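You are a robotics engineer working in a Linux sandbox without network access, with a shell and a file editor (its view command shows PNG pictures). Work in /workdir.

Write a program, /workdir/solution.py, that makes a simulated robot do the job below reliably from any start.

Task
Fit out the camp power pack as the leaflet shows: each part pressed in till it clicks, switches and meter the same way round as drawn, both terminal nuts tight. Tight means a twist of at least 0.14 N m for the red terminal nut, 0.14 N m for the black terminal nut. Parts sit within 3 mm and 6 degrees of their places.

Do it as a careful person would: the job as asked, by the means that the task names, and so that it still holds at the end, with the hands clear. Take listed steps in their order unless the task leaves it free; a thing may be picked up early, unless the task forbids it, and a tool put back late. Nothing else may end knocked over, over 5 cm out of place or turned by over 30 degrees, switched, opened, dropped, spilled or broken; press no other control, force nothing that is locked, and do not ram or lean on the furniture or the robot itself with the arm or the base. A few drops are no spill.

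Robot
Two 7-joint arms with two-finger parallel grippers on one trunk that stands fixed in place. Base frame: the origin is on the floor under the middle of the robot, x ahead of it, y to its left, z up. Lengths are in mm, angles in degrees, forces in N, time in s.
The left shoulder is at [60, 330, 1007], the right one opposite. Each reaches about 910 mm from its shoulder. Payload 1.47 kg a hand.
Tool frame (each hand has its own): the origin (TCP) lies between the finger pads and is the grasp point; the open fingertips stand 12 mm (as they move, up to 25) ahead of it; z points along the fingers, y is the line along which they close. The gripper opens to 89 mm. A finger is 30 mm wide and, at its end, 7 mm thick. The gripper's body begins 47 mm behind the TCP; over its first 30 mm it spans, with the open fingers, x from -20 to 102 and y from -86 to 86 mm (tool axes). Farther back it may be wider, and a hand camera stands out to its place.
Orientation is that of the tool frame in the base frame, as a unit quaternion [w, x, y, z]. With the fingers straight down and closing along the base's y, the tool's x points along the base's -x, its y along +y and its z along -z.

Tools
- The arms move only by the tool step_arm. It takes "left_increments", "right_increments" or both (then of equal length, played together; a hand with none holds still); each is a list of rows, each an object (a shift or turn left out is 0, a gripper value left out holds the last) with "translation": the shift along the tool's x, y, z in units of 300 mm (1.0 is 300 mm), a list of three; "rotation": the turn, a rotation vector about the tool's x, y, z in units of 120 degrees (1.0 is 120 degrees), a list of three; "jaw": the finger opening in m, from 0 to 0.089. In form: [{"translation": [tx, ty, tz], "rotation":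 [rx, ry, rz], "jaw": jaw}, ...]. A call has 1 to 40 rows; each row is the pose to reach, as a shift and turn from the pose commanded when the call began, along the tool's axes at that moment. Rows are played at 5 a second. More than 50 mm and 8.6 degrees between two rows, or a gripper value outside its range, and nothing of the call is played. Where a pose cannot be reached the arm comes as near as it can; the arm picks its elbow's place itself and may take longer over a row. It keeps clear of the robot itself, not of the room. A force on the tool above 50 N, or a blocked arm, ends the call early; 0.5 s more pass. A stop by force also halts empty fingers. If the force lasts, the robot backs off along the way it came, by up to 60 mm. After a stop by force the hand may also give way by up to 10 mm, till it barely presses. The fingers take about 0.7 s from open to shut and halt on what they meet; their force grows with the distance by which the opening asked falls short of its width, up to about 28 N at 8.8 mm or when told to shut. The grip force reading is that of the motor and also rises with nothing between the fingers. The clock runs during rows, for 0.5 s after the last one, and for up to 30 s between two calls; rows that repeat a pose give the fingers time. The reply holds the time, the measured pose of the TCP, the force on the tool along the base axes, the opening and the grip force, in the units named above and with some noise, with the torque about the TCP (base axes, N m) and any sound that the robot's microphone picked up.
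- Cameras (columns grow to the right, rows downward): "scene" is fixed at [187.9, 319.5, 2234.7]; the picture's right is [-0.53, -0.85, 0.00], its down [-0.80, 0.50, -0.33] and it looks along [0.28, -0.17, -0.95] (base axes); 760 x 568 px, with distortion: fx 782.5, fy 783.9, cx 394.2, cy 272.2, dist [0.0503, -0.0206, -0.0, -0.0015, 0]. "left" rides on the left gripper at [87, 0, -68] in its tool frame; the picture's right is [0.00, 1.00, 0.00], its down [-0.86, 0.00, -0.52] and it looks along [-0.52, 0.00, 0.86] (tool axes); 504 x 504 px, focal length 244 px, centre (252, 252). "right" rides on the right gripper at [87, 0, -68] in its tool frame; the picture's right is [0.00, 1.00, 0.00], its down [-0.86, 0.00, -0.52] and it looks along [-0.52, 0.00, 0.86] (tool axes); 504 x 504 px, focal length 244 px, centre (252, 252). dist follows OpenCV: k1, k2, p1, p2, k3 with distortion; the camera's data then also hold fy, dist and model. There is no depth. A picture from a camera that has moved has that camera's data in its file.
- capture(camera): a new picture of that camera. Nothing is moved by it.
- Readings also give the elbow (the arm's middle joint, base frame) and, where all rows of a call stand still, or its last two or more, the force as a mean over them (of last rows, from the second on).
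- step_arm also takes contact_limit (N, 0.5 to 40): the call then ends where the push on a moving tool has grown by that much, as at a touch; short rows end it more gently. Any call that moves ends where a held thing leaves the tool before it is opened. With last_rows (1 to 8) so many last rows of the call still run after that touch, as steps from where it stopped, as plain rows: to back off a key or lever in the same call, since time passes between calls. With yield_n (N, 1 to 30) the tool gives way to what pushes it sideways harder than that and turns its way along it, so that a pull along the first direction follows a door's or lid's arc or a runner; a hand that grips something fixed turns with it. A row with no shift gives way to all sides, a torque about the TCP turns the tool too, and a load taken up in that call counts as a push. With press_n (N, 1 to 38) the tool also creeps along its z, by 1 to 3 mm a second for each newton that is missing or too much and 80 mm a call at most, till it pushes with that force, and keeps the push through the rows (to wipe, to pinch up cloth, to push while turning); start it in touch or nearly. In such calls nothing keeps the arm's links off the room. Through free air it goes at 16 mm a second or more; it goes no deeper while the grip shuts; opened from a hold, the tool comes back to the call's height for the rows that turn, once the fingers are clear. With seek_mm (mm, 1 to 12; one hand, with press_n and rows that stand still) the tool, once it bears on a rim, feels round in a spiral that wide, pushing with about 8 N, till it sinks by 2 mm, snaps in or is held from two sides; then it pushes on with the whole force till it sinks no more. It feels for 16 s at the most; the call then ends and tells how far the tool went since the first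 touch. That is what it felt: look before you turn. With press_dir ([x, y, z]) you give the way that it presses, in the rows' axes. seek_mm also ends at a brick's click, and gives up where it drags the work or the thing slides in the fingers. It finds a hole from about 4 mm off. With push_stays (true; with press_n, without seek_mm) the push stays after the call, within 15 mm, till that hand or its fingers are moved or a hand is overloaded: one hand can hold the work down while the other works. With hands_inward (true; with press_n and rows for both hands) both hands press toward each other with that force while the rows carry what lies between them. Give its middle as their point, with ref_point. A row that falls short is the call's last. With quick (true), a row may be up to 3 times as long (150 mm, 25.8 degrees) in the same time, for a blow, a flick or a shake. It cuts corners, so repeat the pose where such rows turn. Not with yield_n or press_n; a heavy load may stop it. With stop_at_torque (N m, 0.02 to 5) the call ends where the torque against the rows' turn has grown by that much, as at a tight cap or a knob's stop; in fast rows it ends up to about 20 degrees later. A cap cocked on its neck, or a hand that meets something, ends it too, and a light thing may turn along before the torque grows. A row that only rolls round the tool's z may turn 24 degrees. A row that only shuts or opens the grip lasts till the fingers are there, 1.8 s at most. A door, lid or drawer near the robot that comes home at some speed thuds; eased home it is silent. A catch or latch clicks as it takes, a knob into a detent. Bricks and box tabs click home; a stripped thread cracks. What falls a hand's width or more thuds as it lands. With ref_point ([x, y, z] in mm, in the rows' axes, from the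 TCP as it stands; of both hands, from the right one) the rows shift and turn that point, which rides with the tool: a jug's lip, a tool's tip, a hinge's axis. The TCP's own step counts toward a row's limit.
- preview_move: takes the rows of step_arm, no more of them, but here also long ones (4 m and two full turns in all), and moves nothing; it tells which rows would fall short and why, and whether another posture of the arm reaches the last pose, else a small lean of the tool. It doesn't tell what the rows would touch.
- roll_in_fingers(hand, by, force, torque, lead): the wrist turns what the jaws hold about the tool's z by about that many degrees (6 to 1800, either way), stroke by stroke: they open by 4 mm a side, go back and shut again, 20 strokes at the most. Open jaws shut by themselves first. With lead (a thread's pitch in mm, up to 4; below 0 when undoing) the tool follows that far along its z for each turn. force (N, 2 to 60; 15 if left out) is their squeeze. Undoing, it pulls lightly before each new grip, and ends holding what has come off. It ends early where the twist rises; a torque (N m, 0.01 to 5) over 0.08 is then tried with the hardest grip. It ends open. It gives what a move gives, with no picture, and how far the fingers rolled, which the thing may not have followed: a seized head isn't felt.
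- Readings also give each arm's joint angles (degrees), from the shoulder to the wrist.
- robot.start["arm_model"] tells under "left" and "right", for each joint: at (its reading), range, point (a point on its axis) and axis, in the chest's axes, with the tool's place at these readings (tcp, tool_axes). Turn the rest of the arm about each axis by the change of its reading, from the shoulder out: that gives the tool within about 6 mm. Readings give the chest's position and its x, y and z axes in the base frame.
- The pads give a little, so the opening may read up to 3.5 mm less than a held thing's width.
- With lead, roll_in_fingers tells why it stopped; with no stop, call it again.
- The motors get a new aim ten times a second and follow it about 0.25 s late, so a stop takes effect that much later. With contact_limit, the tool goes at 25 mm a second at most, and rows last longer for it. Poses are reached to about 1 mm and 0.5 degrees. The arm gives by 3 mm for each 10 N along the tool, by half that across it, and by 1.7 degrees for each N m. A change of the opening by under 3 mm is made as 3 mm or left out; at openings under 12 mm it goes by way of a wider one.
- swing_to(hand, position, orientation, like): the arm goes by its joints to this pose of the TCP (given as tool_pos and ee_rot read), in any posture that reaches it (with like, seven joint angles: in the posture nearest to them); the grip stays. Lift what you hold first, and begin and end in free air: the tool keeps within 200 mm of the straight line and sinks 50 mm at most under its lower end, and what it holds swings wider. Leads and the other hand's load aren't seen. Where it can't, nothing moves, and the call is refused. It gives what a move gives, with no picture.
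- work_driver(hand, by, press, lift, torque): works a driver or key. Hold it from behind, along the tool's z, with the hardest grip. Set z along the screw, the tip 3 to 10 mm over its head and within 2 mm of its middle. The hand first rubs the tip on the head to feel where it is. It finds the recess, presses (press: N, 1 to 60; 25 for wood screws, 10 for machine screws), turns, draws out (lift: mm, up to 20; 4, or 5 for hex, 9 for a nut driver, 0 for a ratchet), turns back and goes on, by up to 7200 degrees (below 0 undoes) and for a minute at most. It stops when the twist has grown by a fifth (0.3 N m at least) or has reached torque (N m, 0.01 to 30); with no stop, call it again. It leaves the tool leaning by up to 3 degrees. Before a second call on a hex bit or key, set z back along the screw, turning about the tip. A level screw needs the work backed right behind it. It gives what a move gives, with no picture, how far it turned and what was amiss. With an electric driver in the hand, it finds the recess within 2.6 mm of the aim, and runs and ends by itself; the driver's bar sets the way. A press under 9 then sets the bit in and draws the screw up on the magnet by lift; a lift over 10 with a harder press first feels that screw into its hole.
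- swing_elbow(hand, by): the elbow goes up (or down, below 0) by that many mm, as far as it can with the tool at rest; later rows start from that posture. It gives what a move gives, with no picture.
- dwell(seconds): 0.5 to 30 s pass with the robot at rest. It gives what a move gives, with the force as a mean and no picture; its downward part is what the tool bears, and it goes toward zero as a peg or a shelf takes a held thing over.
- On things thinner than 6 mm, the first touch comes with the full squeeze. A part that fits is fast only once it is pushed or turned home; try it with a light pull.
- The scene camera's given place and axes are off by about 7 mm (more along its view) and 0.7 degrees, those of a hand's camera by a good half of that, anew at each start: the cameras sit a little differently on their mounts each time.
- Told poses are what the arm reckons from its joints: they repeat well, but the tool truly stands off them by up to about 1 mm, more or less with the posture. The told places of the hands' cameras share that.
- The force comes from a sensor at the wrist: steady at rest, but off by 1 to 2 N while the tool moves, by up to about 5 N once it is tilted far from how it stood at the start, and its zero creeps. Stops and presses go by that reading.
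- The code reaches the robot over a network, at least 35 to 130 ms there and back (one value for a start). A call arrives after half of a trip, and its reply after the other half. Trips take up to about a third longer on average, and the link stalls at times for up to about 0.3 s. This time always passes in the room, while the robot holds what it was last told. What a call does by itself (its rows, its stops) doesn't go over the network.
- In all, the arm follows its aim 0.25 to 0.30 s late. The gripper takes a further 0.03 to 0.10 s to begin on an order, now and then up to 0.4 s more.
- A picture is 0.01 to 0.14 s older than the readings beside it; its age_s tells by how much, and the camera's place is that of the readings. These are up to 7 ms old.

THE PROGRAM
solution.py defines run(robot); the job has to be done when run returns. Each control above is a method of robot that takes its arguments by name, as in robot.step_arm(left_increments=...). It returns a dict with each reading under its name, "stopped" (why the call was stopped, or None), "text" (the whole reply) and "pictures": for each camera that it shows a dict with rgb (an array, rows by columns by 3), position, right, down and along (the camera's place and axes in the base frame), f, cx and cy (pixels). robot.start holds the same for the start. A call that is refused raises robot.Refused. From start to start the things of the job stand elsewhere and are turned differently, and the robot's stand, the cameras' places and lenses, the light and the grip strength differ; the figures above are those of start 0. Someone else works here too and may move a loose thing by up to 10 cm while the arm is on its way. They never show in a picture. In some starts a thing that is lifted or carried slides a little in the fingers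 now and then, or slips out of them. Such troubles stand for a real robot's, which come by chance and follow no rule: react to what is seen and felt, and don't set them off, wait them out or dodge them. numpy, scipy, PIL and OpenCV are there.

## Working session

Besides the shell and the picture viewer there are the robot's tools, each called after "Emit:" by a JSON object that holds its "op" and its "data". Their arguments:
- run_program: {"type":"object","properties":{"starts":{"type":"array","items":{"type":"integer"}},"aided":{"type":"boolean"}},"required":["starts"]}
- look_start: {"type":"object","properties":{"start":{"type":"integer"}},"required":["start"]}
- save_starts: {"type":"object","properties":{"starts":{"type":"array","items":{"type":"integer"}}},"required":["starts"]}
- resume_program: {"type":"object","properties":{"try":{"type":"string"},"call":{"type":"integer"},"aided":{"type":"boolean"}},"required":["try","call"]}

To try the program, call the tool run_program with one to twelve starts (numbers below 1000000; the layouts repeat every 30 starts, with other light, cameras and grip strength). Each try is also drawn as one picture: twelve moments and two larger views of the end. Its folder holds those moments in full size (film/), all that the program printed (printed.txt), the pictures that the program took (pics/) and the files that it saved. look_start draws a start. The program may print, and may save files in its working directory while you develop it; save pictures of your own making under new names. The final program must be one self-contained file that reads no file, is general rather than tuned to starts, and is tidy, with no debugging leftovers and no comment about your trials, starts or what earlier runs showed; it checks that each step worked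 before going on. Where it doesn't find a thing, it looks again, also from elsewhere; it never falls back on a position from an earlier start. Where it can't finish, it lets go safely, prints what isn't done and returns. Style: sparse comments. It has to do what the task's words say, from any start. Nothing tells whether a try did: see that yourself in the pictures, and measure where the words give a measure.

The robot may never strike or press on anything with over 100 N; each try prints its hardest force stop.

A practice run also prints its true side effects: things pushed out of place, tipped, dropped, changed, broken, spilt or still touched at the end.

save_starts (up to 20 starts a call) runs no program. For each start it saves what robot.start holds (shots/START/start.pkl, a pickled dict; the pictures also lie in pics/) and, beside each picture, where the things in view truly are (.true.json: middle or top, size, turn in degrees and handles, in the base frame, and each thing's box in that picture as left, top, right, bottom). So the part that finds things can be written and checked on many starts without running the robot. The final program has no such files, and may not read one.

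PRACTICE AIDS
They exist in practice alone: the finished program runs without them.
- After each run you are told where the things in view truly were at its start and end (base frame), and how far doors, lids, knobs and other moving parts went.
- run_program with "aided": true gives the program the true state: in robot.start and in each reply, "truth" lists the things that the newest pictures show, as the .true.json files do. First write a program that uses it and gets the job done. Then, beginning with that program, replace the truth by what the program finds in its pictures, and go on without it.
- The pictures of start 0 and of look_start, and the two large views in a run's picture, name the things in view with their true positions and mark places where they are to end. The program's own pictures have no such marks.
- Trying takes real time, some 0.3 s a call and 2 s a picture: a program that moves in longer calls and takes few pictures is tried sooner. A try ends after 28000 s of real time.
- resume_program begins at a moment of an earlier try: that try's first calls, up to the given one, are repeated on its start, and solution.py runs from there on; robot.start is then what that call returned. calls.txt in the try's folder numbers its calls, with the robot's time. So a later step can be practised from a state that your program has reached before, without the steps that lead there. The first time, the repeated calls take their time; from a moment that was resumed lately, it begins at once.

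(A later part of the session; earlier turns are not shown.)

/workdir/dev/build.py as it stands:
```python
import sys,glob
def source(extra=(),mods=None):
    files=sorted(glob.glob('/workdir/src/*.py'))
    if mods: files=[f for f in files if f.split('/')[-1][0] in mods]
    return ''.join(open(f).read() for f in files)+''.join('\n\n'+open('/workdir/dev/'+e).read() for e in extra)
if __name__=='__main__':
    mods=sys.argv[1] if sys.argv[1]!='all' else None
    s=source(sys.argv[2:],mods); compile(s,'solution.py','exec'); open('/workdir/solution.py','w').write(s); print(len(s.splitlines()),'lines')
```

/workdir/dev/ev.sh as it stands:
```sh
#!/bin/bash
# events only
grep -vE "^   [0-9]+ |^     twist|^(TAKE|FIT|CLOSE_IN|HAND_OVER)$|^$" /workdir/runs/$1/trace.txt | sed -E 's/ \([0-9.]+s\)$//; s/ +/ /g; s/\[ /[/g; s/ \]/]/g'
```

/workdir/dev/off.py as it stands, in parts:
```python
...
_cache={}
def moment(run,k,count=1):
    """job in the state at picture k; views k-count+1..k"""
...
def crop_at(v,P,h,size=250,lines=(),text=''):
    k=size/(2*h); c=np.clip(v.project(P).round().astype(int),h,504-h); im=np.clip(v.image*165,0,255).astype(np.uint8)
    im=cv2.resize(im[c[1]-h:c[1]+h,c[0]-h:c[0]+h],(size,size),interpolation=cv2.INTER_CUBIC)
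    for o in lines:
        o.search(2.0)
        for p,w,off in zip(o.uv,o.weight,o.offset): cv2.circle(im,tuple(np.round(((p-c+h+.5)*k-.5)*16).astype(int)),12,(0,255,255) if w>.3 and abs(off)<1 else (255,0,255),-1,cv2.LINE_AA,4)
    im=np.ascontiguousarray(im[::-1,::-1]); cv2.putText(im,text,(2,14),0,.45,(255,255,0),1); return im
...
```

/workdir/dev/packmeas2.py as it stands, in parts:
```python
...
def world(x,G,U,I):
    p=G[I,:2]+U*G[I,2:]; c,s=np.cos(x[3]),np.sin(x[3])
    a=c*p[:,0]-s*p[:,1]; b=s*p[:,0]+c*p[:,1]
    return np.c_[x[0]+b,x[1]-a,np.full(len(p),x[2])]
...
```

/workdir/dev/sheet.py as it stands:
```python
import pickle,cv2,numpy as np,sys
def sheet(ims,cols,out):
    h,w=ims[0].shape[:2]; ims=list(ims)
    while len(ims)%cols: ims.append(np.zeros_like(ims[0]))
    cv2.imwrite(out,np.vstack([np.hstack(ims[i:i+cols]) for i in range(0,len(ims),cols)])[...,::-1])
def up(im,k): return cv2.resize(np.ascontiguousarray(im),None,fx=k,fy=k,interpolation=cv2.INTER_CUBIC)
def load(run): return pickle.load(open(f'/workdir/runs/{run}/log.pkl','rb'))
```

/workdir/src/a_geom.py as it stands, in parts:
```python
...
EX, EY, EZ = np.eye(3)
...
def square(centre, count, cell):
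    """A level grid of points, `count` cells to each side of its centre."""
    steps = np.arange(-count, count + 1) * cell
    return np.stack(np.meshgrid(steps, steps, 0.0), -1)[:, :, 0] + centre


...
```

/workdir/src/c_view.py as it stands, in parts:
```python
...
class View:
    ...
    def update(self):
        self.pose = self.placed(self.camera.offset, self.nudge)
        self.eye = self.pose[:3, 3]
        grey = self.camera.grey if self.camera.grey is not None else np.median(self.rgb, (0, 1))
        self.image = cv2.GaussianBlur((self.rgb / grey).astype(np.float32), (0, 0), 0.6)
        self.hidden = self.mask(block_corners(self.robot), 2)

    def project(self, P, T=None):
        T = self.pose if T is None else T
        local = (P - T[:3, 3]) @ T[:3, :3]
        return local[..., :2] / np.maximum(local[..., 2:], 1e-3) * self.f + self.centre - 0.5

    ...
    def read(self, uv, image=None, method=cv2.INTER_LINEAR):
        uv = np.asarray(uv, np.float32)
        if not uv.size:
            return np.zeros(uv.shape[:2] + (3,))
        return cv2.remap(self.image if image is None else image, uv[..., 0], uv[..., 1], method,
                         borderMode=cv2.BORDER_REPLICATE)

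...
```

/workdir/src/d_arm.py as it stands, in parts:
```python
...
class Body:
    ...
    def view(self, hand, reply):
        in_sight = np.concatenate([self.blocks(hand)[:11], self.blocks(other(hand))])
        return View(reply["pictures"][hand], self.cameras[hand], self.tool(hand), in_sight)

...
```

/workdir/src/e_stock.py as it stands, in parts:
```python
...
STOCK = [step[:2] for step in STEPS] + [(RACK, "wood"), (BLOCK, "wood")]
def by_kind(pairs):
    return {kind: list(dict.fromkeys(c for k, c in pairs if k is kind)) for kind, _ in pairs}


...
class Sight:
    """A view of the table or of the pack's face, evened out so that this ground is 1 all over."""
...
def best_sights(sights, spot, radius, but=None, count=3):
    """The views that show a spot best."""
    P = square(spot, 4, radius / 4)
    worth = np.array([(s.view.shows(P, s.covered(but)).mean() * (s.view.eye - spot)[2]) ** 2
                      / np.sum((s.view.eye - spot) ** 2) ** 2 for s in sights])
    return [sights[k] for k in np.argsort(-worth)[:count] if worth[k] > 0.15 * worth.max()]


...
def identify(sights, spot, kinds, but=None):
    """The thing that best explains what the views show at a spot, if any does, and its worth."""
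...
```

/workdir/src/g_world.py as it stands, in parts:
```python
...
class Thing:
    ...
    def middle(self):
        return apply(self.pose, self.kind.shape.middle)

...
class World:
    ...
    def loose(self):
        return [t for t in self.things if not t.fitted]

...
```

Emit:
{"op": "run_program", "data": {"starts": [1,3,4,6,8,10,14,17], "aided": true}}

```text
start 1: the program ran to its end; ended at 1064 s after 611 calls; force stops 1, the hardest at 50 N; side effects: none; picture: runs/031_start1/film.png
truly, at the start (base frame, mm): yellow blade fuse middle [552.0, 67.0, 744.0], turned 102.0 degrees; yellow blade fuse middle [250.0, 288.0, 744.0], turned 18.0 degrees; green blade fuse middle [212.0, 303.0, 744.0], turned 151.0 degrees; orange blade fuse middle [224.0, 174.0, 744.0], turned 174.0 degrees; red blade fuse middle [391.0, 191.0, 744.0], turned -102.0 degrees; blue blade fuse middle [599.0, 209.0, 744.0], turned 25.0 degrees; blue switch module middle [595.0, 132.0, 751.0], turned 161.0 degrees; yellow switch module middle [278.0, 487.0, 751.0], turned 122.0 degrees; green switch module middle [366.0, 443.0, 751.0], turned -17.0 degrees; red switch module middle [573.0, 352.0, 751.0], turned 146.0 degrees; lighter outlet middle [283.0, -355.0, 754.0], turned 106.0 degrees; lighter outlet middle [243.0, -285.0, 754.0], turned -127.0 degrees; usb outlet middle [582.0, -478.0, 754.0], turned 68.0 degrees; volt meter middle [250.0, -26.0, 754.0], turned -122.0 degrees; grey relay middle [401.0, -317.0, 754.0], turned -4.0 degrees; grey relay middle [299.0, -527.0, 754.0], turned -116.0 degrees
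truly, at the end (base frame, mm): yellow blade fuse middle [343.0, 49.0, 824.0], turned -89.0 degrees; yellow blade fuse middle [250.0, 288.0, 744.0], turned 18.0 degrees; green blade fuse middle [212.0, 303.0, 744.0], turned 151.0 degrees; orange blade fuse middle [224.0, 174.0, 744.0], turned 174.0 degrees; red blade fuse middle [343.0, -44.0, 824.0], turned -89.0 degrees; blue blade fuse middle [599.0, 209.0, 744.0], turned 25.0 degrees; blue switch module middle [595.0, 132.0, 751.0], turned 161.0 degrees; yellow switch module middle [278.0, 487.0, 751.0], turned 122.0 degrees; green switch module middle [366.0, 443.0, 751.0], turned -17.0 degrees; red switch module middle [573.0, 352.0, 751.0], turned 146.0 degrees; lighter outlet middle [283.0, -355.0, 754.0], turned 106.0 degrees; lighter outlet middle [243.0, -285.0, 754.0], turned -127.0 degrees; usb outlet middle [473.0, -20.0, 823.0], turned -90.0 degrees; volt meter middle [473.0, -70.0, 823.0], turned -90.0 degrees; grey relay middle [401.0, -317.0, 754.0], turned -4.0 degrees; grey relay middle [299.0, -527.0, 754.0], turned -116.0 degrees
clear cover: the clear cover does not go into its place
clear cover: the clear cover is not where it seemed to be
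real time 1590

start 3: the program ran to its end; ended at 2334 s after 1242 calls; force stops 0; side effects: none; picture: runs/031_start3/film.png
truly, at the start (base frame, mm): yellow blade fuse middle [626.0, 475.0, 744.0], turned -69.0 degrees; yellow blade fuse middle [496.0, 547.0, 744.0], turned 70.0 degrees; green blade fuse middle [581.0, 291.0, 744.0], turned 57.0 degrees; orange blade fuse middle [665.0, 354.0, 744.0], turned -177.0 degrees; red blade fuse middle [653.0, 221.0, 744.0], turned -178.0 degrees; blue blade fuse middle [378.0, 330.0, 744.0], turned 180.0 degrees; blue switch module middle [385.0, 105.0, 751.0], turned 62.0 degrees; yellow switch module middle [543.0, 210.0, 751.0], turned 154.0 degrees; green switch module middle [737.0, 376.0, 751.0], turned -180.0 degrees; red switch module middle [730.0, 262.0, 751.0], turned 140.0 degrees; lighter outlet middle [510.0, -276.0, 754.0], turned -19.0 degrees; lighter outlet middle [402.0, -106.0, 754.0], turned 108.0 degrees; usb outlet middle [552.0, -363.0, 754.0], turned 21.0 degrees; volt meter middle [450.0, -410.0, 754.0], turned 97.0 degrees; grey relay middle [637.0, -497.0, 754.0], turned 91.0 degrees; grey relay middle [412.0, -216.0, 754.0], turned -53.0 degrees
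truly, at the end (base frame, mm): yellow blade fuse middle [626.0, 475.0, 744.0], turned -69.0 degrees; yellow blade fuse middle [496.0, 547.0, 744.0], turned 70.0 degrees; green blade fuse middle [581.0, 291.0, 744.0], turned 57.0 degrees; orange blade fuse middle [665.0, 354.0, 744.0], turned -177.0 degrees; red blade fuse middle [493.0, 6.0, 824.0], turned 92.0 degrees; blue blade fuse middle [378.0, 330.0, 744.0], turned 180.0 degrees; blue switch module middle [385.0, 105.0, 751.0], turned 62.0 degrees; yellow switch module middle [543.0, 210.0, 751.0], turned 154.0 degrees; green switch module middle [737.0, 376.0, 751.0], turned -180.0 degrees; red switch module middle [730.0, 262.0, 751.0], turned 140.0 degrees; lighter outlet middle [510.0, -276.0, 754.0], turned -19.0 degrees; lighter outlet middle [402.0, -106.0, 754.0], turned 108.0 degrees; usb outlet middle [623.0, 30.0, 823.0], turned -91.0 degrees; volt meter middle [623.0, -20.0, 823.0], turned -90.0 degrees; grey relay middle [637.0, -497.0, 754.0], turned 91.0 degrees; grey relay middle [412.0, -216.0, 754.0], turned -53.0 degrees
white volt meter: the white volt meter cannot be fitted the way it is held
GAVE UP yellow fuse Lost('the yellow fuse is not to be seen')
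clear cover: the clear cover does not go into its place
clear cover: the clear cover does not go into its place
clear cover: the clear cover does not go into its place
clear cover: the clear cover does not go into its place
clear cover: the clear cover does not go into its place
clear cover: the clear cover does not go into its place
clear cover: the clear cover does not go into its place
clear cover: the clear cover does not go into its place
clear cover: the clear cover does not go into its place
clear cover: the clear cover does not go into its place
GAVE UP clear cover Trouble('the clear cover could not be fitted')
real time 3310

start 4: the program ran to its end; ended at 946 s after 551 calls; force stops 2, the hardest at 50 N; side effects: none; picture: runs/031_start4/film.png
truly, at the start (base frame, mm): yellow blade fuse middle [551.0, 335.0, 744.0], turned -144.0 degrees; yellow blade fuse middle [474.0, 245.0, 744.0], turned -146.0 degrees; green blade fuse middle [499.0, 105.0, 744.0], turned 106.0 degrees; orange blade fuse middle [740.0, 234.0, 744.0], turned 157.0 degrees; red blade fuse middle [335.0, 128.0, 744.0], turned 75.0 degrees; blue blade fuse middle [363.0, 18.0, 744.0], turned -87.0 degrees; blue switch module middle [468.0, 411.0, 751.0], turned 17.0 degrees; yellow switch module middle [339.0, 325.0, 751.0], turned -95.0 degrees; green switch module middle [330.0, 225.0, 751.0], turned -115.0 degrees; red switch module middle [684.0, -29.0, 751.0], turned -173.0 degrees; lighter outlet middle [351.0, -279.0, 754.0], turned -133.0 degrees; lighter outlet middle [409.0, -458.0, 754.0], turned -32.0 degrees; usb outlet middle [444.0, -590.0, 754.0], turned -78.0 degrees; volt meter middle [576.0, -626.0, 754.0], turned 172.0 degrees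; grey relay middle [661.0, -312.0, 754.0], turned 86.0 degrees; grey relay middle [368.0, -574.0, 754.0], turned 35.0 degrees
truly, at the end (base frame, mm): yellow blade fuse middle [443.0, -51.0, 824.0], turned 90.0 degrees; yellow blade fuse middle [474.0, 245.0, 744.0], turned -146.0 degrees; green blade fuse middle [499.0, 105.0, 744.0], turned 106.0 degrees; orange blade fuse middle [740.0, 234.0, 744.0], turned 157.0 degrees; red blade fuse middle [443.0, -144.0, 824.0], turned 90.0 degrees; blue blade fuse middle [363.0, 18.0, 744.0], turned -87.0 degrees; blue switch module middle [468.0, 411.0, 751.0], turned 17.0 degrees; yellow switch module middle [339.0, 325.0, 751.0], turned -95.0 degrees; green switch module middle [330.0, 225.0, 751.0], turned -115.0 degrees; red switch module middle [684.0, -29.0, 751.0], turned -173.0 degrees; lighter outlet middle [351.0, -279.0, 754.0], turned -133.0 degrees; lighter outlet middle [409.0, -458.0, 754.0], turned -32.0 degrees; usb outlet middle [573.0, -120.0, 823.0], turned 89.0 degrees; volt meter middle [573.0, -170.0, 823.0], turned -90.0 degrees; grey relay middle [661.0, -312.0, 754.0], turned 86.0 degrees; grey relay middle [368.0, -574.0, 754.0], turned 35.0 degrees
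blue USB outlet: the marks on the blue USB outlet are not to be seen
white volt meter: the arm refused the swing
white volt meter: the white volt meter cannot be fitted the way it is held
clear cover: the clear cover does not go into its place
real time 1451

start 6: the program ran to its end; ended at 727 s after 431 calls; force stops 0; side effects: none; picture: runs/031_start6/film.png
truly, at the start (base frame, mm): yellow blade fuse middle [445.0, 149.0, 744.0], turned -165.0 degrees; yellow blade fuse middle [452.0, 503.0, 744.0], turned 165.0 degrees; green blade fuse middle [332.0, 207.0, 744.0], turned -1.0 degrees; orange blade fuse middle [523.0, 409.0, 744.0], turned 15.0 degrees; red blade fuse middle [397.0, 429.0, 744.0], turned -84.0 degrees; blue blade fuse middle [333.0, -37.0, 744.0], turned 135.0 degrees; blue switch module middle [659.0, 227.0, 751.0], turned -48.0 degrees; yellow switch module middle [341.0, 317.0, 751.0], turned 51.0 degrees; green switch module middle [666.0, 370.0, 751.0], turned -180.0 degrees; red switch module middle [651.0, 125.0, 751.0], turned -93.0 degrees; lighter outlet middle [380.0, -477.0, 754.0], turned -149.0 degrees; lighter outlet middle [353.0, -377.0, 754.0], turned -155.0 degrees; usb outlet middle [542.0, -253.0, 754.0], turned -92.0 degrees; volt meter middle [617.0, -327.0, 754.0], turned 101.0 degrees; grey relay middle [321.0, -161.0, 754.0], turned -118.0 degrees; grey relay middle [638.0, -267.0, 754.0], turned -56.0 degrees
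truly, at the end (base frame, mm): yellow blade fuse middle [443.0, 49.0, 824.0], turned 90.0 degrees; green blade fuse middle [332.0, 207.0, 744.0], turned -1.0 degrees; orange blade fuse middle [523.0, 409.0, 744.0], turned 15.0 degrees; red blade fuse middle [443.0, -44.0, 824.0], turned 90.0 degrees; blue blade fuse middle [333.0, -37.0, 744.0], turned 135.0 degrees; blue switch module middle [659.0, 227.0, 751.0], turned -48.0 degrees; yellow switch module middle [341.0, 317.0, 751.0], turned 51.0 degrees; green switch module middle [666.0, 370.0, 751.0], turned -180.0 degrees; red switch module middle [651.0, 125.0, 751.0], turned -93.0 degrees; lighter outlet middle [380.0, -477.0, 754.0], turned -149.0 degrees; lighter outlet middle [353.0, -377.0, 754.0], turned -155.0 degrees; usb outlet middle [573.0, -20.0, 823.0], turned -90.0 degrees; volt meter middle [573.0, -70.0, 823.0], turned -90.0 degrees; grey relay middle [321.0, -161.0, 754.0], turned -118.0 degrees; grey relay middle [638.0, -267.0, 754.0], turned -56.0 degrees; red terminal nut middle [461.0, -440.0, 749.0], turned -134.0 degrees
real time 1119

start 8: the program ran to its end; ended at 1239 s after 651 calls; force stops 0; side effects: none; picture: runs/031_start8/film.png
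truly, at the start (base frame, mm): yellow blade fuse middle [425.0, 282.0, 744.0], turned -153.0 degrees; yellow blade fuse middle [279.0, 339.0, 744.0], turned -166.0 degrees; green blade fuse middle [337.0, 420.0, 744.0], turned -27.0 degrees; orange blade fuse middle [287.0, 238.0, 744.0], turned -84.0 degrees; red blade fuse middle [623.0, -11.0, 744.0], turned 172.0 degrees; blue blade fuse middle [284.0, 190.0, 744.0], turned -119.0 degrees; blue switch module middle [301.0, -37.0, 751.0], turned 130.0 degrees; yellow switch module middle [288.0, 276.0, 751.0], turned -163.0 degrees; green switch module middle [434.0, 191.0, 751.0], turned 163.0 degrees; red switch module middle [411.0, 407.0, 751.0], turned 69.0 degrees; lighter outlet middle [574.0, -384.0, 754.0], turned -70.0 degrees; lighter outlet middle [480.0, -339.0, 754.0], turned -175.0 degrees; usb outlet middle [358.0, -478.0, 754.0], turned 32.0 degrees; volt meter middle [642.0, -313.0, 754.0], turned 145.0 degrees; grey relay middle [374.0, -317.0, 754.0], turned -18.0 degrees; grey relay middle [588.0, -523.0, 754.0], turned -63.0 degrees
truly, at the end (base frame, mm): yellow blade fuse middle [393.0, -1.0, 824.0], turned 89.0 degrees; yellow blade fuse middle [279.0, 339.0, 744.0], turned -166.0 degrees; green blade fuse middle [337.0, 420.0, 744.0], turned -27.0 degrees; orange blade fuse middle [287.0, 238.0, 744.0], turned -84.0 degrees; red blade fuse middle [393.0, -94.0, 824.0], turned 90.0 degrees; blue blade fuse middle [284.0, 190.0, 744.0], turned -119.0 degrees; blue switch module middle [301.0, -37.0, 751.0], turned 130.0 degrees; yellow switch module middle [288.0, 276.0, 751.0], turned -163.0 degrees; green switch module middle [434.0, 191.0, 751.0], turned 163.0 degrees; red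 switch module middle [411.0, 407.0, 751.0], turned 69.0 degrees; lighter outlet middle [574.0, -384.0, 754.0], turned -70.0 degrees; lighter outlet middle [480.0, -339.0, 754.0], turned -175.0 degrees; usb outlet middle [523.0, -70.0, 823.0], turned 90.0 degrees; volt meter middle [523.0, -120.0, 823.0], turned -90.0 degrees; grey relay middle [374.0, -317.0, 754.0], turned -18.0 degrees; grey relay middle [588.0, -523.0, 754.0], turned -63.0 degrees
clear cover: the clear cover is not home
clear cover: the fingers met something on their way to the clear cover
GAVE UP clear cover Lost('the clear cover is not to be seen')
real time 1807

start 10: the program ran to its end; ended at 1928 s after 1020 calls; force stops 0; side effects: none; picture: runs/031_start10/film.png
truly, at the start (base frame, mm): yellow blade fuse middle [419.0, 238.0, 744.0], turned 148.0 degrees; yellow blade fuse middle [683.0, 183.0, 744.0], turned 119.0 degrees; green blade fuse middle [466.0, -54.0, 744.0], turned -98.0 degrees; orange blade fuse middle [514.0, 423.0, 744.0], turned -128.0 degrees; red blade fuse middle [452.0, -118.0, 744.0], turned 66.0 degrees; blue blade fuse middle [814.0, 89.0, 744.0], turned 165.0 degrees; blue switch module middle [571.0, 295.0, 751.0], turned -169.0 degrees; yellow switch module middle [621.0, 353.0, 751.0], turned -139.0 degrees; green switch module middle [573.0, 477.0, 751.0], turned 15.0 degrees; red switch module middle [432.0, 308.0, 751.0], turned 41.0 degrees; lighter outlet middle [742.0, -527.0, 754.0], turned -112.0 degrees; lighter outlet middle [486.0, -370.0, 754.0], turned 105.0 degrees; usb outlet middle [448.0, -278.0, 754.0], turned 7.0 degrees; volt meter middle [610.0, -306.0, 754.0], turned -107.0 degrees; grey relay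 middle [749.0, -232.0, 754.0], turned -167.0 degrees; grey relay middle [722.0, -296.0, 754.0], turned -163.0 degrees
truly, at the end (base frame, mm): yellow blade fuse middle [419.0, 238.0, 744.0], turned 148.0 degrees; yellow blade fuse middle [543.0, 49.0, 824.0], turned 90.0 degrees; green blade fuse middle [467.0, -249.0, 744.0], turned -98.0 degrees; orange blade fuse middle [514.0, 423.0, 744.0], turned -128.0 degrees; red blade fuse middle [543.0, -44.0, 824.0], turned -89.0 degrees; blue blade fuse middle [814.0, 89.0, 744.0], turned 165.0 degrees; blue switch module middle [571.0, 295.0, 751.0], turned -169.0 degrees; yellow switch module middle [621.0, 353.0, 751.0], turned -139.0 degrees; green switch module middle [573.0, 477.0, 751.0], turned 15.0 degrees; red switch module middle [432.0, 308.0, 751.0], turned 41.0 degrees; lighter outlet middle [742.0, -527.0, 755.0], turned -112.0 degrees; lighter outlet middle [486.0, -370.0, 754.0], turned 105.0 degrees; usb outlet middle [673.0, -20.0, 823.0], turned -91.0 degrees; volt meter middle [673.0, -70.0, 823.0], turned -90.0 degrees; grey relay middle [749.0, -232.0, 754.0], turned -167.0 degrees; grey relay middle [722.0, -296.0, 754.0], turned -163.0 degrees
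white volt meter: the white volt meter cannot be fitted the way it is held
clear cover: the clear cover slipped out of the fingers
clear cover: the clear cover cannot be brought within reach
clear cover: the clear cover does not go into its place
clear cover: the clear cover is not home
clear cover: there is no way to take the clear cover
clear cover: there is no way to take the clear cover
clear cover: the fingers did not close as expected on the clear cover
clear cover: the fingers did not close as expected on the clear cover
real time 2661

start 14: the program ran to its end; ended at 692 s after 416 calls; force stops 1, the hardest at 51 N; side effects: none; picture: runs/031_start14/film.png
truly, at the start (base frame, mm): yellow blade fuse middle [560.0, 94.0, 744.0], turned -91.0 degrees; yellow blade fuse middle [268.0, 349.0, 744.0], turned -150.0 degrees; green blade fuse middle [314.0, -24.0, 744.0], turned 26.0 degrees; orange blade fuse middle [376.0, 377.0, 744.0], turned 116.0 degrees; red blade fuse middle [550.0, 289.0, 744.0], turned -86.0 degrees; blue blade fuse middle [303.0, 77.0, 744.0], turned 92.0 degrees; blue switch module middle [259.0, 174.0, 751.0], turned -5.0 degrees; yellow switch module middle [486.0, 359.0, 751.0], turned -149.0 degrees; green switch module middle [636.0, -24.0, 751.0], turned 87.0 degrees; red switch module middle [594.0, 172.0, 751.0], turned 138.0 degrees; lighter outlet middle [308.0, -256.0, 754.0], turned -121.0 degrees; lighter outlet middle [617.0, -118.0, 754.0], turned 91.0 degrees; usb outlet middle [286.0, -441.0, 754.0], turned -28.0 degrees; volt meter middle [304.0, -188.0, 754.0], turned 57.0 degrees; grey relay middle [400.0, -488.0, 754.0], turned 23.0 degrees; grey relay middle [592.0, -403.0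, 754.0], turned 21.0 degrees
truly, at the end (base frame, mm): yellow blade fuse middle [393.0, -1.0, 824.0], turned 90.0 degrees; yellow blade fuse middle [268.0, 349.0, 744.0], turned -150.0 degrees; green blade fuse middle [314.0, -24.0, 744.0], turned 26.0 degrees; orange blade fuse middle [376.0, 377.0, 744.0], turned 116.0 degrees; red blade fuse middle [393.0, -94.0, 824.0], turned 90.0 degrees; blue blade fuse middle [303.0, 77.0, 744.0], turned 92.0 degrees; blue switch module middle [259.0, 174.0, 751.0], turned -5.0 degrees; yellow switch module middle [486.0, 359.0, 751.0], turned -149.0 degrees; green switch module middle [636.0, -24.0, 751.0], turned 87.0 degrees; red switch module middle [594.0, 172.0, 751.0], turned 138.0 degrees; lighter outlet middle [308.0, -256.0, 754.0], turned -121.0 degrees; lighter outlet middle [617.0, -118.0, 754.0], turned 91.0 degrees; usb outlet middle [523.0, -70.0, 823.0], turned 90.0 degrees; volt meter middle [523.0, -120.0, 823.0], turned -90.0 degrees; grey relay middle [400.0, -488.0, 754.0], turned 23.0 degrees; grey relay middle [592.0, -403.0, 754.0], turned 21.0 degrees
clear cover: the clear cover does not go into its place
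real time 1029

start 17: the program ran to its end; ended at 1470 s after 722 calls; force stops 0; side effects: none; picture: runs/031_start17/film.png
truly, at the start (base frame, mm): yellow blade fuse middle [264.0, -49.0, 744.0], turned 52.0 degrees; yellow blade fuse middle [234.0, 132.0, 744.0], turned 143.0 degrees; green blade fuse middle [542.0, 238.0, 744.0], turned -159.0 degrees; orange blade fuse middle [237.0, 283.0, 744.0], turned -5.0 degrees; red blade fuse middle [569.0, 48.0, 744.0], turned 125.0 degrees; blue blade fuse middle [296.0, 443.0, 744.0], turned -165.0 degrees; blue switch module middle [419.0, 298.0, 751.0], turned 80.0 degrees; yellow switch module middle [241.0, 74.0, 751.0], turned 116.0 degrees; green switch module middle [521.0, 455.0, 751.0], turned 127.0 degrees; red switch module middle [410.0, 444.0, 751.0], turned 34.0 degrees; lighter outlet middle [588.0, -449.0, 754.0], turned 129.0 degrees; lighter outlet middle [463.0, -353.0, 754.0], turned -163.0 degrees; usb outlet middle [282.0, -459.0, 754.0], turned -103.0 degrees; volt meter middle [230.0, 14.0, 754.0], turned 12.0 degrees; grey relay middle [480.0, -259.0, 754.0], turned 125.0 degrees; grey relay middle [390.0, -274.0, 754.0], turned -167.0 degrees
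truly, at the end (base frame, mm): yellow blade fuse middle [264.0, -49.0, 744.0], turned 52.0 degrees; yellow blade fuse middle [343.0, 49.0, 824.0], turned -89.0 degrees; green blade fuse middle [542.0, 238.0, 744.0], turned -159.0 degrees; orange blade fuse middle [237.0, 283.0, 744.0], turned -5.0 degrees; red blade fuse middle [343.0, -44.0, 824.0], turned -89.0 degrees; blue blade fuse middle [296.0, 443.0, 744.0], turned -165.0 degrees; blue switch module middle [419.0, 298.0, 751.0], turned 80.0 degrees; yellow switch module middle [241.0, 74.0, 751.0], turned 116.0 degrees; green switch module middle [521.0, 455.0, 751.0], turned 127.0 degrees; red switch module middle [410.0, 444.0, 751.0], turned 34.0 degrees; lighter outlet middle [588.0, -449.0, 754.0], turned 129.0 degrees; lighter outlet middle [463.0, -353.0, 754.0], turned -163.0 degrees; usb outlet middle [473.0, -20.0, 823.0], turned 90.0 degrees; volt meter middle [473.0, -70.0, 823.0], turned -90.0 degrees; grey relay middle [480.0, -259.0, 754.0], turned 125.0 degrees; grey relay middle [390.0, -274.0, 754.0], turned -167.0 degrees
blue USB outlet: the marks on the blue USB outlet are not to be seen
white volt meter: the white volt meter cannot be fitted the way it is held
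clear cover: the clear cover is not home
clear cover: the fingers met something on their way to the clear cover
GAVE UP clear cover Lost('the clear cover is not to be seen')
real time 2090
```

```bash
cd /workdir; bash dev/ev.sh 031_start3 | grep -v "^ " | awk '/^STEP 18/{exit} 1' | cut -c1-260
```

```text
DISCOVER 20 
STOCK missing [('fuse', 'yellow'), ('fuse', 'yellow')]
PLAN 1.4 blue USB outlet right at [552. -363. 755.] lean 0 w36 o50 snug=True to None
CONFIRM* blue USB outlet True fit 0.75 moved [0.1 -0.6] 1.6
FAULT tumble
RECOVER
STEP 4 blue USB outlet call 82 t=154
GATHER [('blue USB outlet', array([685., -286., 830.]))]
LOOK_AT
DISCOVER 1 ['blue USB outlet [792. -308. 755.] r2 0.80']
PLAN 4.3 blue USB outlet right at [792. -308. 755.] lean 20 w28 o42 snug=True to None
CONFIRM* blue USB outlet True fit 0.76 moved [0.2 -0.6] 0.6
LOCATE 0 [0.2 -0.1 0.2] [0. -0.1 -0.]
LOCATE 0 [-0.3 0.6 -0.3] [-0. -0. -0.]
PACK 0.59 [-0.1 -0.4 0.3] [-0. 0. 0.1]
LOCATE 0 [-0.9 -0.1 -0.1] [-0. -0. -0.]
MARKS 79.0
PACK 0.62 [-0.3 -0.2 0.3] [0. 0. -0.]
LOCATE 0 [0.2 0.4 0.] [0.1 0.1 0.]
MARKS 0.0
PRESSED False 8N h=1.4
MARKS 0.0
PRESSED False 29N h=1.2
SEATED True False err [-0.4 0.3 0.8] [-0.2 -0.2 -0.3] F=29
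PUSH_HOME
PRESSED True 28N 
PLAN 1.7 white volt meter right at [450. -411. 755.] lean 0 w36 o50 snug=True to None
CONFIRM* white volt meter True fit 0.83 moved [-0.2 0.4] 0.1
REFUSED swing_to it found no way there; nothing moved
REFUSED swing_to it found no way there; nothing moved
FAULT tumble
RECOVER
STEP 5 white volt meter call 170 t=290
GATHER [('white volt meter', array([526., -416., 830.]))]
LOOK_AT
CONFIRM wood block True fit 0.79 moved [3. 2.] 4.7
DISCOVER 1 ['white volt meter [555. -441. 757.] r1 0.67']
PLAN 3.1 white volt meter right at [555. -441. 757.] lean 0 w28 o42 snug=True to None
CONFIRM* white volt meter True fit 0.65 moved [0.2 -1.] 0.2
LOCATE 0 [-0.3 0.1 -0.2] [-0. -0.1 0.]
LOCATE 0 [-2.3 0.5 -0.2] [-0. 0.1 -0.]
REFUSED swing_to it found no way there; nothing moved
PACK 0.57 [-0.2 -0.6 0.2] [0. 0. 0.]
LOCATE 0 [0.5 0.2 0.3] [0. 0.1 0.]
MARKS 138.0
TROUBLE in fit: the white volt meter cannot be fitted the way it is held
RECOVER
PULL_OUT True
SET_ASIDE
LAY_DOWN
LOCATE 0 [0.6 -0. 0.3] [-0. -0. 0.]
CONFIRM* white volt meter True fit 0.74 moved [0.5 0.8] 0.1
PLAN 1.8 white volt meter left at [397. 0. 755.] lean 0 w36 o50 snug=True to None
CONFIRM* white volt meter True fit 0.67 moved [-0.9 -0.2] 0.0
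PACK 0.61 [-0.1 -0.6 0.5] [-0. 0. 0.1]
LOCATE 0 [0.7 0.3 -0.3] [0.1 -0.1 0.]
MARKS 0.0
PRESSED False 8N h=0.8
MARKS -0.5
PRESSED True 20N h=0.0
SEATED True True err [0.2 0.3 -0.5] [0.1 -0.1 -0.3] F=20
STEP 13 yellow fuse call 244 t=400
SEARCH yellow fuse
DISCOVER 18 
STOCK missing [('fuse', 'yellow'), ('fuse', 'yellow')]
LOOK_AT
LOOK_AT
DISCOVER 18 
STOCK missing [('switch', 'green'), ('fuse', 'yellow'), ('fuse', 'yellow')]
LOOK_AT
LOOK_AT
TROUBLE in close_in: the yellow fuse is not to be seen
TROUBLE in step: the yellow fuse is not to be seen
GAVE UP Traceback (most recent call last):
<run_path>.Lost: the yellow fuse is not to be seen
RECOVER
STEP 16 red fuse call 362 t=613
PLAN 8.1 red fuse left at [652. 222. 745.] lean 10 w29 o43 snug=True to [634. 288. 744.]
CONFIRM* red fuse True fit 0.89 moved [0.1 -0.2] 0.6
LAY_DOWN
LOCATE 0 [-0.3 0.1 -0.1] [-0. 0.1 -0.]
CONFIRM* red fuse True fit 0.85 moved [-0.5 0.4] 0.3
PLAN 2.7 red fuse left at [651. 290. 744.] lean 0 w29 o43 snug=True to None
CONFIRM* red fuse True fit 0.80 moved [-0.3 -0.] 0.0
LOCATE 0 [2.3 0.2 0.4] [0. 0. 0.1]
LOCATE 0 [-0.5 -0.2 0.2] [0.1 0. 0.]
PACK 0.77 [0.3 1.1 0.2] [-0. 0. 0.]
LOCATE 0 [0.6 0.1 0.1] [0. -0.1 0.]
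PRESSED False 6N h=11.7
SEEK True
PRESSED False 9N h=6.4
PRESSED True 21N h=0.3
SEATED True True err [0.1 0.1 0.1] [-0. 0.3 0.1] F=21
FAULT flip
```

```bash
cd /workdir/dev; export OMP_NUM_THREADS=1 OPENBLAS_NUM_THREADS=1; cat > t_tmp.py <<'E'
from off import *
run='031_start3'
m,_=moment(run,21); L,S=_cache[run]
def views(ks):
    vs=[]
    for k in ks:
        hand,pic,now=L[k]
        pic=dict(pic); pic['rgb']=cv2.imdecode(np.frombuffer(pic['rgb'],np.uint8),1); m.now.update(now)
        v=m.view(hand,dict(pictures={hand:pic})); v.hand=hand; vs.append(v)
    return vs
vs=views(range(20))
print({h:c.grey for h,c in m.cameras.items()}, m.world.table.round())
for t in m.world.loose(): print(t,t.middle.round(),round(t.fit,2))
sights=[Sight(v,m.world) for v in vs]
ims=[]
for P in ((626,475,744),(496,547,744),(665,354,744)):
    P=np.array(P,float)
    ch=best_sights(sights,P,20)
    for s in ch:
        rgb=s.view.read(s.view.project(square(P+4*EZ,1,1.5)),s.image); hsv=cv2.cvtColor(np.float32(rgb),cv2.COLOR_RGB2HSV)
        print(P,s.view.hand,rgb.mean((0,1)),hsv.mean((0,1)))
        ims.append(crop_at(s.view,P,30))
    t,v=identify(sights,P,by_kind(STOCK)); print('  ->',t,v,t and (t.fit,t.share))
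sheet(ims,3,'/tmp/a.png')
E
python t_tmp.py
```

```text
Traceback (most recent call last):
  File "/workdir/dev/t_tmp.py", line 3, in <module>
    m,_=moment(run,21); L,S=_cache[run]
                            ^^^^^^
NameError: name '_cache' is not defined
```

View /tmp/a.png

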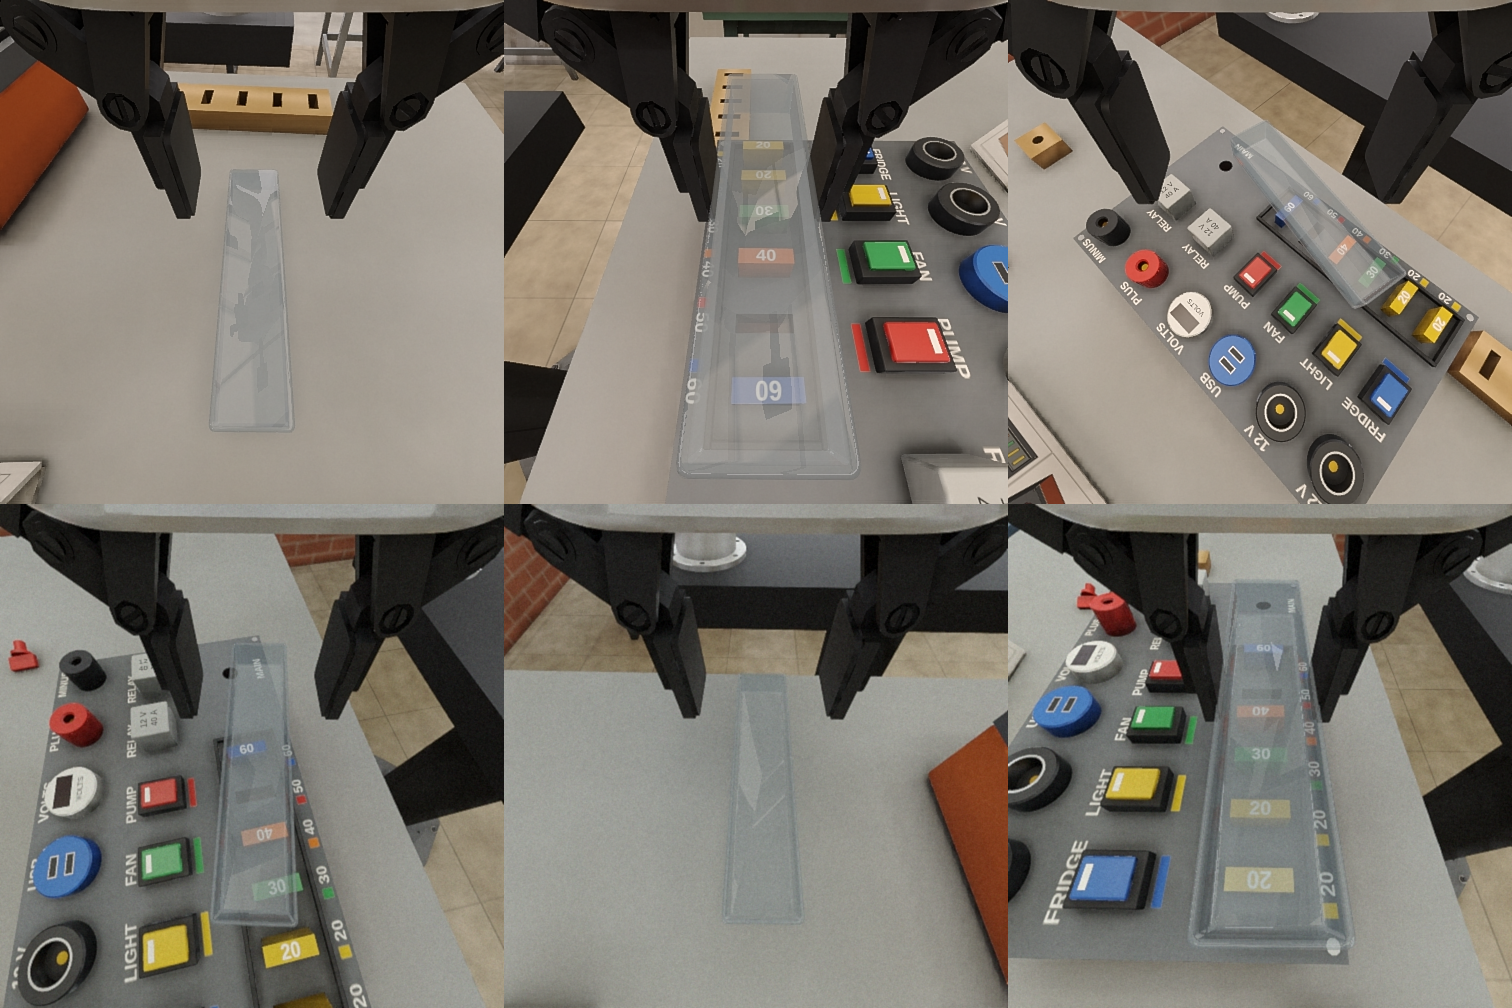

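```bash
cd /workdir/dev; export OMP_NUM_THREADS=1 OPENBLAS_NUM_THREADS=1; cat >> off.py <<'E'
def views_of(m,run,ks):
    L=_cache[run][0]; vs=[]
    for k in ks:
        hand,pic,now=L[k]
        pic=dict(pic); pic['rgb']=cv2.imdecode(np.frombuffer(pic['rgb'],np.uint8),1); m.now.update(now)
        v=m.view(hand,dict(pictures={hand:pic})); v.hand=hand; vs.append(v)
    return vs
E
cat > t_tmp.py <<'E'
from off import *
run='031_start3'
m,_=moment(run,21)
vs=views_of(m,run,range(20))
print({h:c.grey for h,c in m.cameras.items()}, m.world.table.round())
for t in m.world.loose(): print(t,t.middle.round(),round(t.fit,2))
sights=[Sight(v,m.world) for v in vs]
ims=[]
for P in ((626,475,744),(496,547,744),(665,354,744)):
    P=np.array(P,float)
    ch=best_sights(sights,P,20)
    for s in ch:
        rgb=s.view.read(s.view.project(square(P+4*EZ,1,1.5)),s.image); hsv=cv2.cvtColor(np.float32(rgb),cv2.COLOR_RGB2HSV)
        print(P,s.view.hand,rgb.mean((0,1)),hsv.mean((0,1)))
        ims.append(crop_at(s.view,P,30))
    t,v=identify(sights,P,by_kind(STOCK)); print('  ->',t,v,t and (t.fit,t.share))
sheet(ims,3,'/tmp/a.png')
E
python t_tmp.py
```

```text
{'left': array([158., 153., 152.]), 'right': array([140., 141., 141.])} [[ 345.  383.  740.]
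 [ 349. -645.  740.]
 [ 897. -643.  740.]
 [ 893.  385.  740.]]
wood rack [449. 325. 751.] 0.0
wood block [ 620. -395.  752.] 0.0
yellow switch [542. 210. 751.] 0.0
clear cover [703.  32. 752.] 0.0
orange fuse [665. 354. 744.] 0.0
blue fuse [377. 331. 745.] 0.0
blue switch [384. 105. 751.] 0.0
black lighter outlet [ 402. -107.  755.] 0.0
red key [ 723. -174.  751.] 0.0
red switch [729. 262. 751.] 0.0
green switch [736. 377. 751.] 0.0
black nut [ 743. -379.  749.] 0.0
black lighter outlet [ 510. -276.  755.] 0.0
red fuse [652. 222. 744.] 0.0
green fuse [580. 291. 745.] 0.0
red nut [ 615. -284.  749.] 0.0
grey relay [ 636. -496.  754.] 0.0
grey relay [ 412. -215.  754.] 0.0
white volt meter [ 450. -411.  755.] 0.0
  -> wood rack 4520.626413095679 (0.4553077599310198, np.float64(0.9614017119467508))
  -> None 0.0 None
[665. 354. 744.] left [1.33 0.87 0.44] [28.5   0.67  1.33]
[665. 354. 744.] left [1.3  0.91 0.56] [27.99  0.57  1.3 ]
[665. 354. 744.] left [1.33 0.85 0.39] [29.58  0.71  1.33]
  -> wood rack 4525.025713743103 (0.45586174832636955, np.float64(0.961378217242253))
```

```bash
cd /workdir/dev; export OMP_NUM_THREADS=1 OPENBLAS_NUM_THREADS=1; cat ../src/e_find.py; cat t_table.py; cat > t_tmp.py <<'E'
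from off import *
run='031_start3'
m,_=moment(run,21)
vs=views_of(m,run,range(20))
sheet([cv2.resize(v.rgb[::-1,::-1],(336,336),interpolation=cv2.INTER_AREA) for v in vs[10:20]],5,'/tmp/a.png')
E
python t_tmp.py
```

```text
# ---------------------------------------------------------------- finding the pack

def find_pack(views):
    """Matches the pack's face against top views at its height; returns the pose and the match."""
    cell = 4.0
    x, y = np.meshgrid(np.arange(-158, 160, cell / 2) - 1, np.arange(-98, 100, cell / 2) - 1)
    hit = PACK.cast(np.array([0, 0, 1e5]), np.c_[x.ravel(), y.ravel(), np.full(x.size, -1e5)])[1]
    face = np.array([COLOURS[s.colour] for s in PACK.solids], np.float32)[hit].reshape(x.shape + (3,))
    face = cv2.GaussianBlur(cv2.resize(face, None, fx=0.5, fy=0.5, interpolation=cv2.INTER_AREA), (0, 0), 0.8)
    grid = np.stack(np.meshgrid(np.arange(-480, 480, cell), np.arange(-480, 480, cell), 0.0), -1)[:, :, 0]
    best = (-1.0, None)
    for view in views:
        image = cv2.GaussianBlur(view.image, (0, 0), 1.5)
        image[view.hidden] = np.median(image[~view.hidden], 0)
        for yaw in range(-180, 180, 3):
            frame = pose(rot(EZ, yaw), (550, 0, TABLE + PACK_HEIGHT))
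            uv = view.project(apply(frame, grid))
            top = np.where(view.inside(uv)[..., None], view.read(uv, image), np.float32(1))
            _, score, _, (col, row) = cv2.minMaxLoc(cv2.matchTemplate(top, face, cv2.TM_CCOEFF_NORMED))
            if score > best[0] and top[row:row + 50, col:col + 80].std() > 0.03:
                best = (score, frame @ shift(*(grid[row, col] + (158, 98, 0))))
    return best[1], best[0]


def calibrate(views, pack, reaches):
    """Fits the cameras' mounts and the pack's pose to the pack's edges in all views."""
    cameras = list(dict.fromkeys(v.camera for v in views))
    prior = np.concatenate([(30, 30, 1.0, 0.2)] + [(4, 4, 4, 0.008, 0.008, 0.008)] * len(cameras)
                           + [(0.25, 0.25, 0.25)] * len(views))
    x = np.concatenate([(0, 0, pack[2, 3] - TABLE - PACK_HEIGHT, 0)] + [c.offset for c in cameras]
                       + [v.nudge for v in views])
    columns = [np.r_[0:4, 4 + 6 * cameras.index(v.camera) + np.arange(6), 4 + 6 * len(cameras) + 3 * k + np.arange(3)]
               for k, v in enumerate(views)]

    def pack_at(x):
        return pose(rotvec(EZ * x[3]) @ pack[:3, :3], x[:3] + (*pack[:2, 3], TABLE + PACK_HEIGHT))

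    def errors(line, x):
        return line.error(pack_at(x), line.view.placed(x[4:10], x[10:13]))

    for reach in reaches:
        lines = [Outline(v, PACK, pack_at(x)).search(reach) for v in views]
        for scale in np.linspace(reach * 0.6, max(0.35, reach * 0.2), 4):
            H, g = np.diag(prior ** -2), x / prior ** 2
            for line, cols in zip(lines, columns):
                r = errors(line, x[cols])
                J = np.column_stack([(errors(line, x[cols] + d) - r) / 1e-4 for d in np.eye(13) * 1e-4])
                w = line.weight / (1 + (r / scale) ** 2) ** 2 / max(1.0, reach / 2) ** 2
                H[np.ix_(cols, cols)] += J.T @ (J * w[:, None])
                g[cols] += J.T @ (w * r)
            x = x - np.linalg.solve(H, g)
        for view, cols in zip(views, columns):
            view.camera.offset, view.nudge = x[cols[4:10]], x[cols[10:]]
            view.update()
    return pack_at(x)


def learn_grey(views, pack):
    """Scales each camera's colours by those of the table round the pack."""
    P = square((*pack[:2, 3], TABLE), 30, 12.0)
    for camera in {v.camera for v in views}:
        mine = [v for v in views if v.camera is camera]
        camera.grey = np.median(np.vstack([
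            v.read(v.project(P), v.rgb)[v.shows(P, v.hidden | v.mask([apply(pack, PACK.points)], 4))] for v in mine]), 0)
        for view in mine:
            view.update()


def find_table(views, pack):
    """The outline of the table, and the leaflet's pose from the lower edge that it stands on."""
    cell, count = 4.0, 200
    frame = pack @ shift(0, 100, TABLE - pack[2, 3])
    P = apply(frame, square(np.zeros(3), count, cell))
    bare = seen = 0.0
    for view in views:
        value = view.image.mean(2)
        busy = cv2.blur(value ** 2, (5, 5)) - cv2.blur(value, (5, 5)) ** 2 > 0.035 ** 2
        plain = (np.ptp(view.image, axis=2) < 0.14 * value) & (value > 0.7) & (value < 1.25) & ~busy
        shown = view.shows(P, view.hidden | view.mask([apply(pack, PACK.points)], 3))
        shown &= np.linalg.norm(P - view.eye, axis=2) < 700
        bare, seen = bare + shown * view.read(view.project(P), np.float32(plain)), seen + shown
    bare = bare / np.maximum(seen, 1)
    top = ndimage.binary_opening(bare > 0.7, np.ones((7, 7)))
    about = np.all(np.abs(apply(inv(pack), P)[..., :2]) < (330, 170), axis=2)
    parts = ndimage.label(top | about)[0]
    top &= parts == parts[about][0]
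    (left, right), (near, far) = (np.flatnonzero(n > 0.35 * n.max())[[0, -1]] for n in (top.sum(0), top.sum(1)))
    evidence = np.zeros(top.shape, np.float32)
    evidence[near + 2:far - 1, left + 2:right - 1] = ((bare - 0.5) * (seen > 0))[near + 2:far - 1, left + 2:right - 1]
    x, y = np.meshgrid(np.arange(-64, 65) * cell, np.arange(-12, 13) * cell)
    template = np.float32((y < -10) | (np.abs(x) > 222 + np.maximum(y, 0))) - ((np.abs(x) < 210) & (y > 0))
    best = (-np.inf, None)
    for yaw in np.arange(-45, 45, 1.5):
        turned = cv2.warpAffine(evidence, cv2.getRotationMatrix2D((count, count), yaw, 1), evidence.shape)
        _, score, _, at = cv2.minMaxLoc(cv2.matchTemplate(turned, template, cv2.TM_CCORR))
        if score > best[0]:
            best = (score, frame @ pose(rot(EZ, yaw)) @ shift(*((np.add(at, (64, 12)) - count) * cell)))
    leaflet = best[1] @ pose(rot(EX, LEAFLET_SLOPE), (0, 6, 5))
    leaflet = refine(lambda T: [Outline(v, LEAFLET, T) for v in views], LEAFLET, leaflet,
                     (8, 5, 2, 0.3, 0.1, 2), (16, 12, 8, 5, 3), best[1][:3, :3])
    return P[[near, near, far, far], [left, right, right, left]], leaflet, best[0] / np.abs(template).sum() * 2
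from off import *
ims=[]
for n in range(12):
    b,vs=surveyed(f'018_start{n}'); pack=b.world.pack; t=time.time()
    g=[c.grey.copy() for c in b.cameras.values()]; learn_grey(vs,pack)
    table,leaf,sc=find_table(vs,pack); L=inv(pack)@leaf
    print(n,g[0],b.cameras['left'].grey,apply(inv(pack),table)[:,:2].round().ravel(),L[:3,3].round(),round(heading(L[:3,0]),1),round(90-angle(L[:3,1],EZ),1),round(sc,2),round(time.time()-t,1))
    if n<6: ims+=[overlay(vs[i],[(LEAFLET,leaf,None)],1)[::-1,::-1] for i in (0,14)]
sheet(ims,4,'/tmp/a.png')
```

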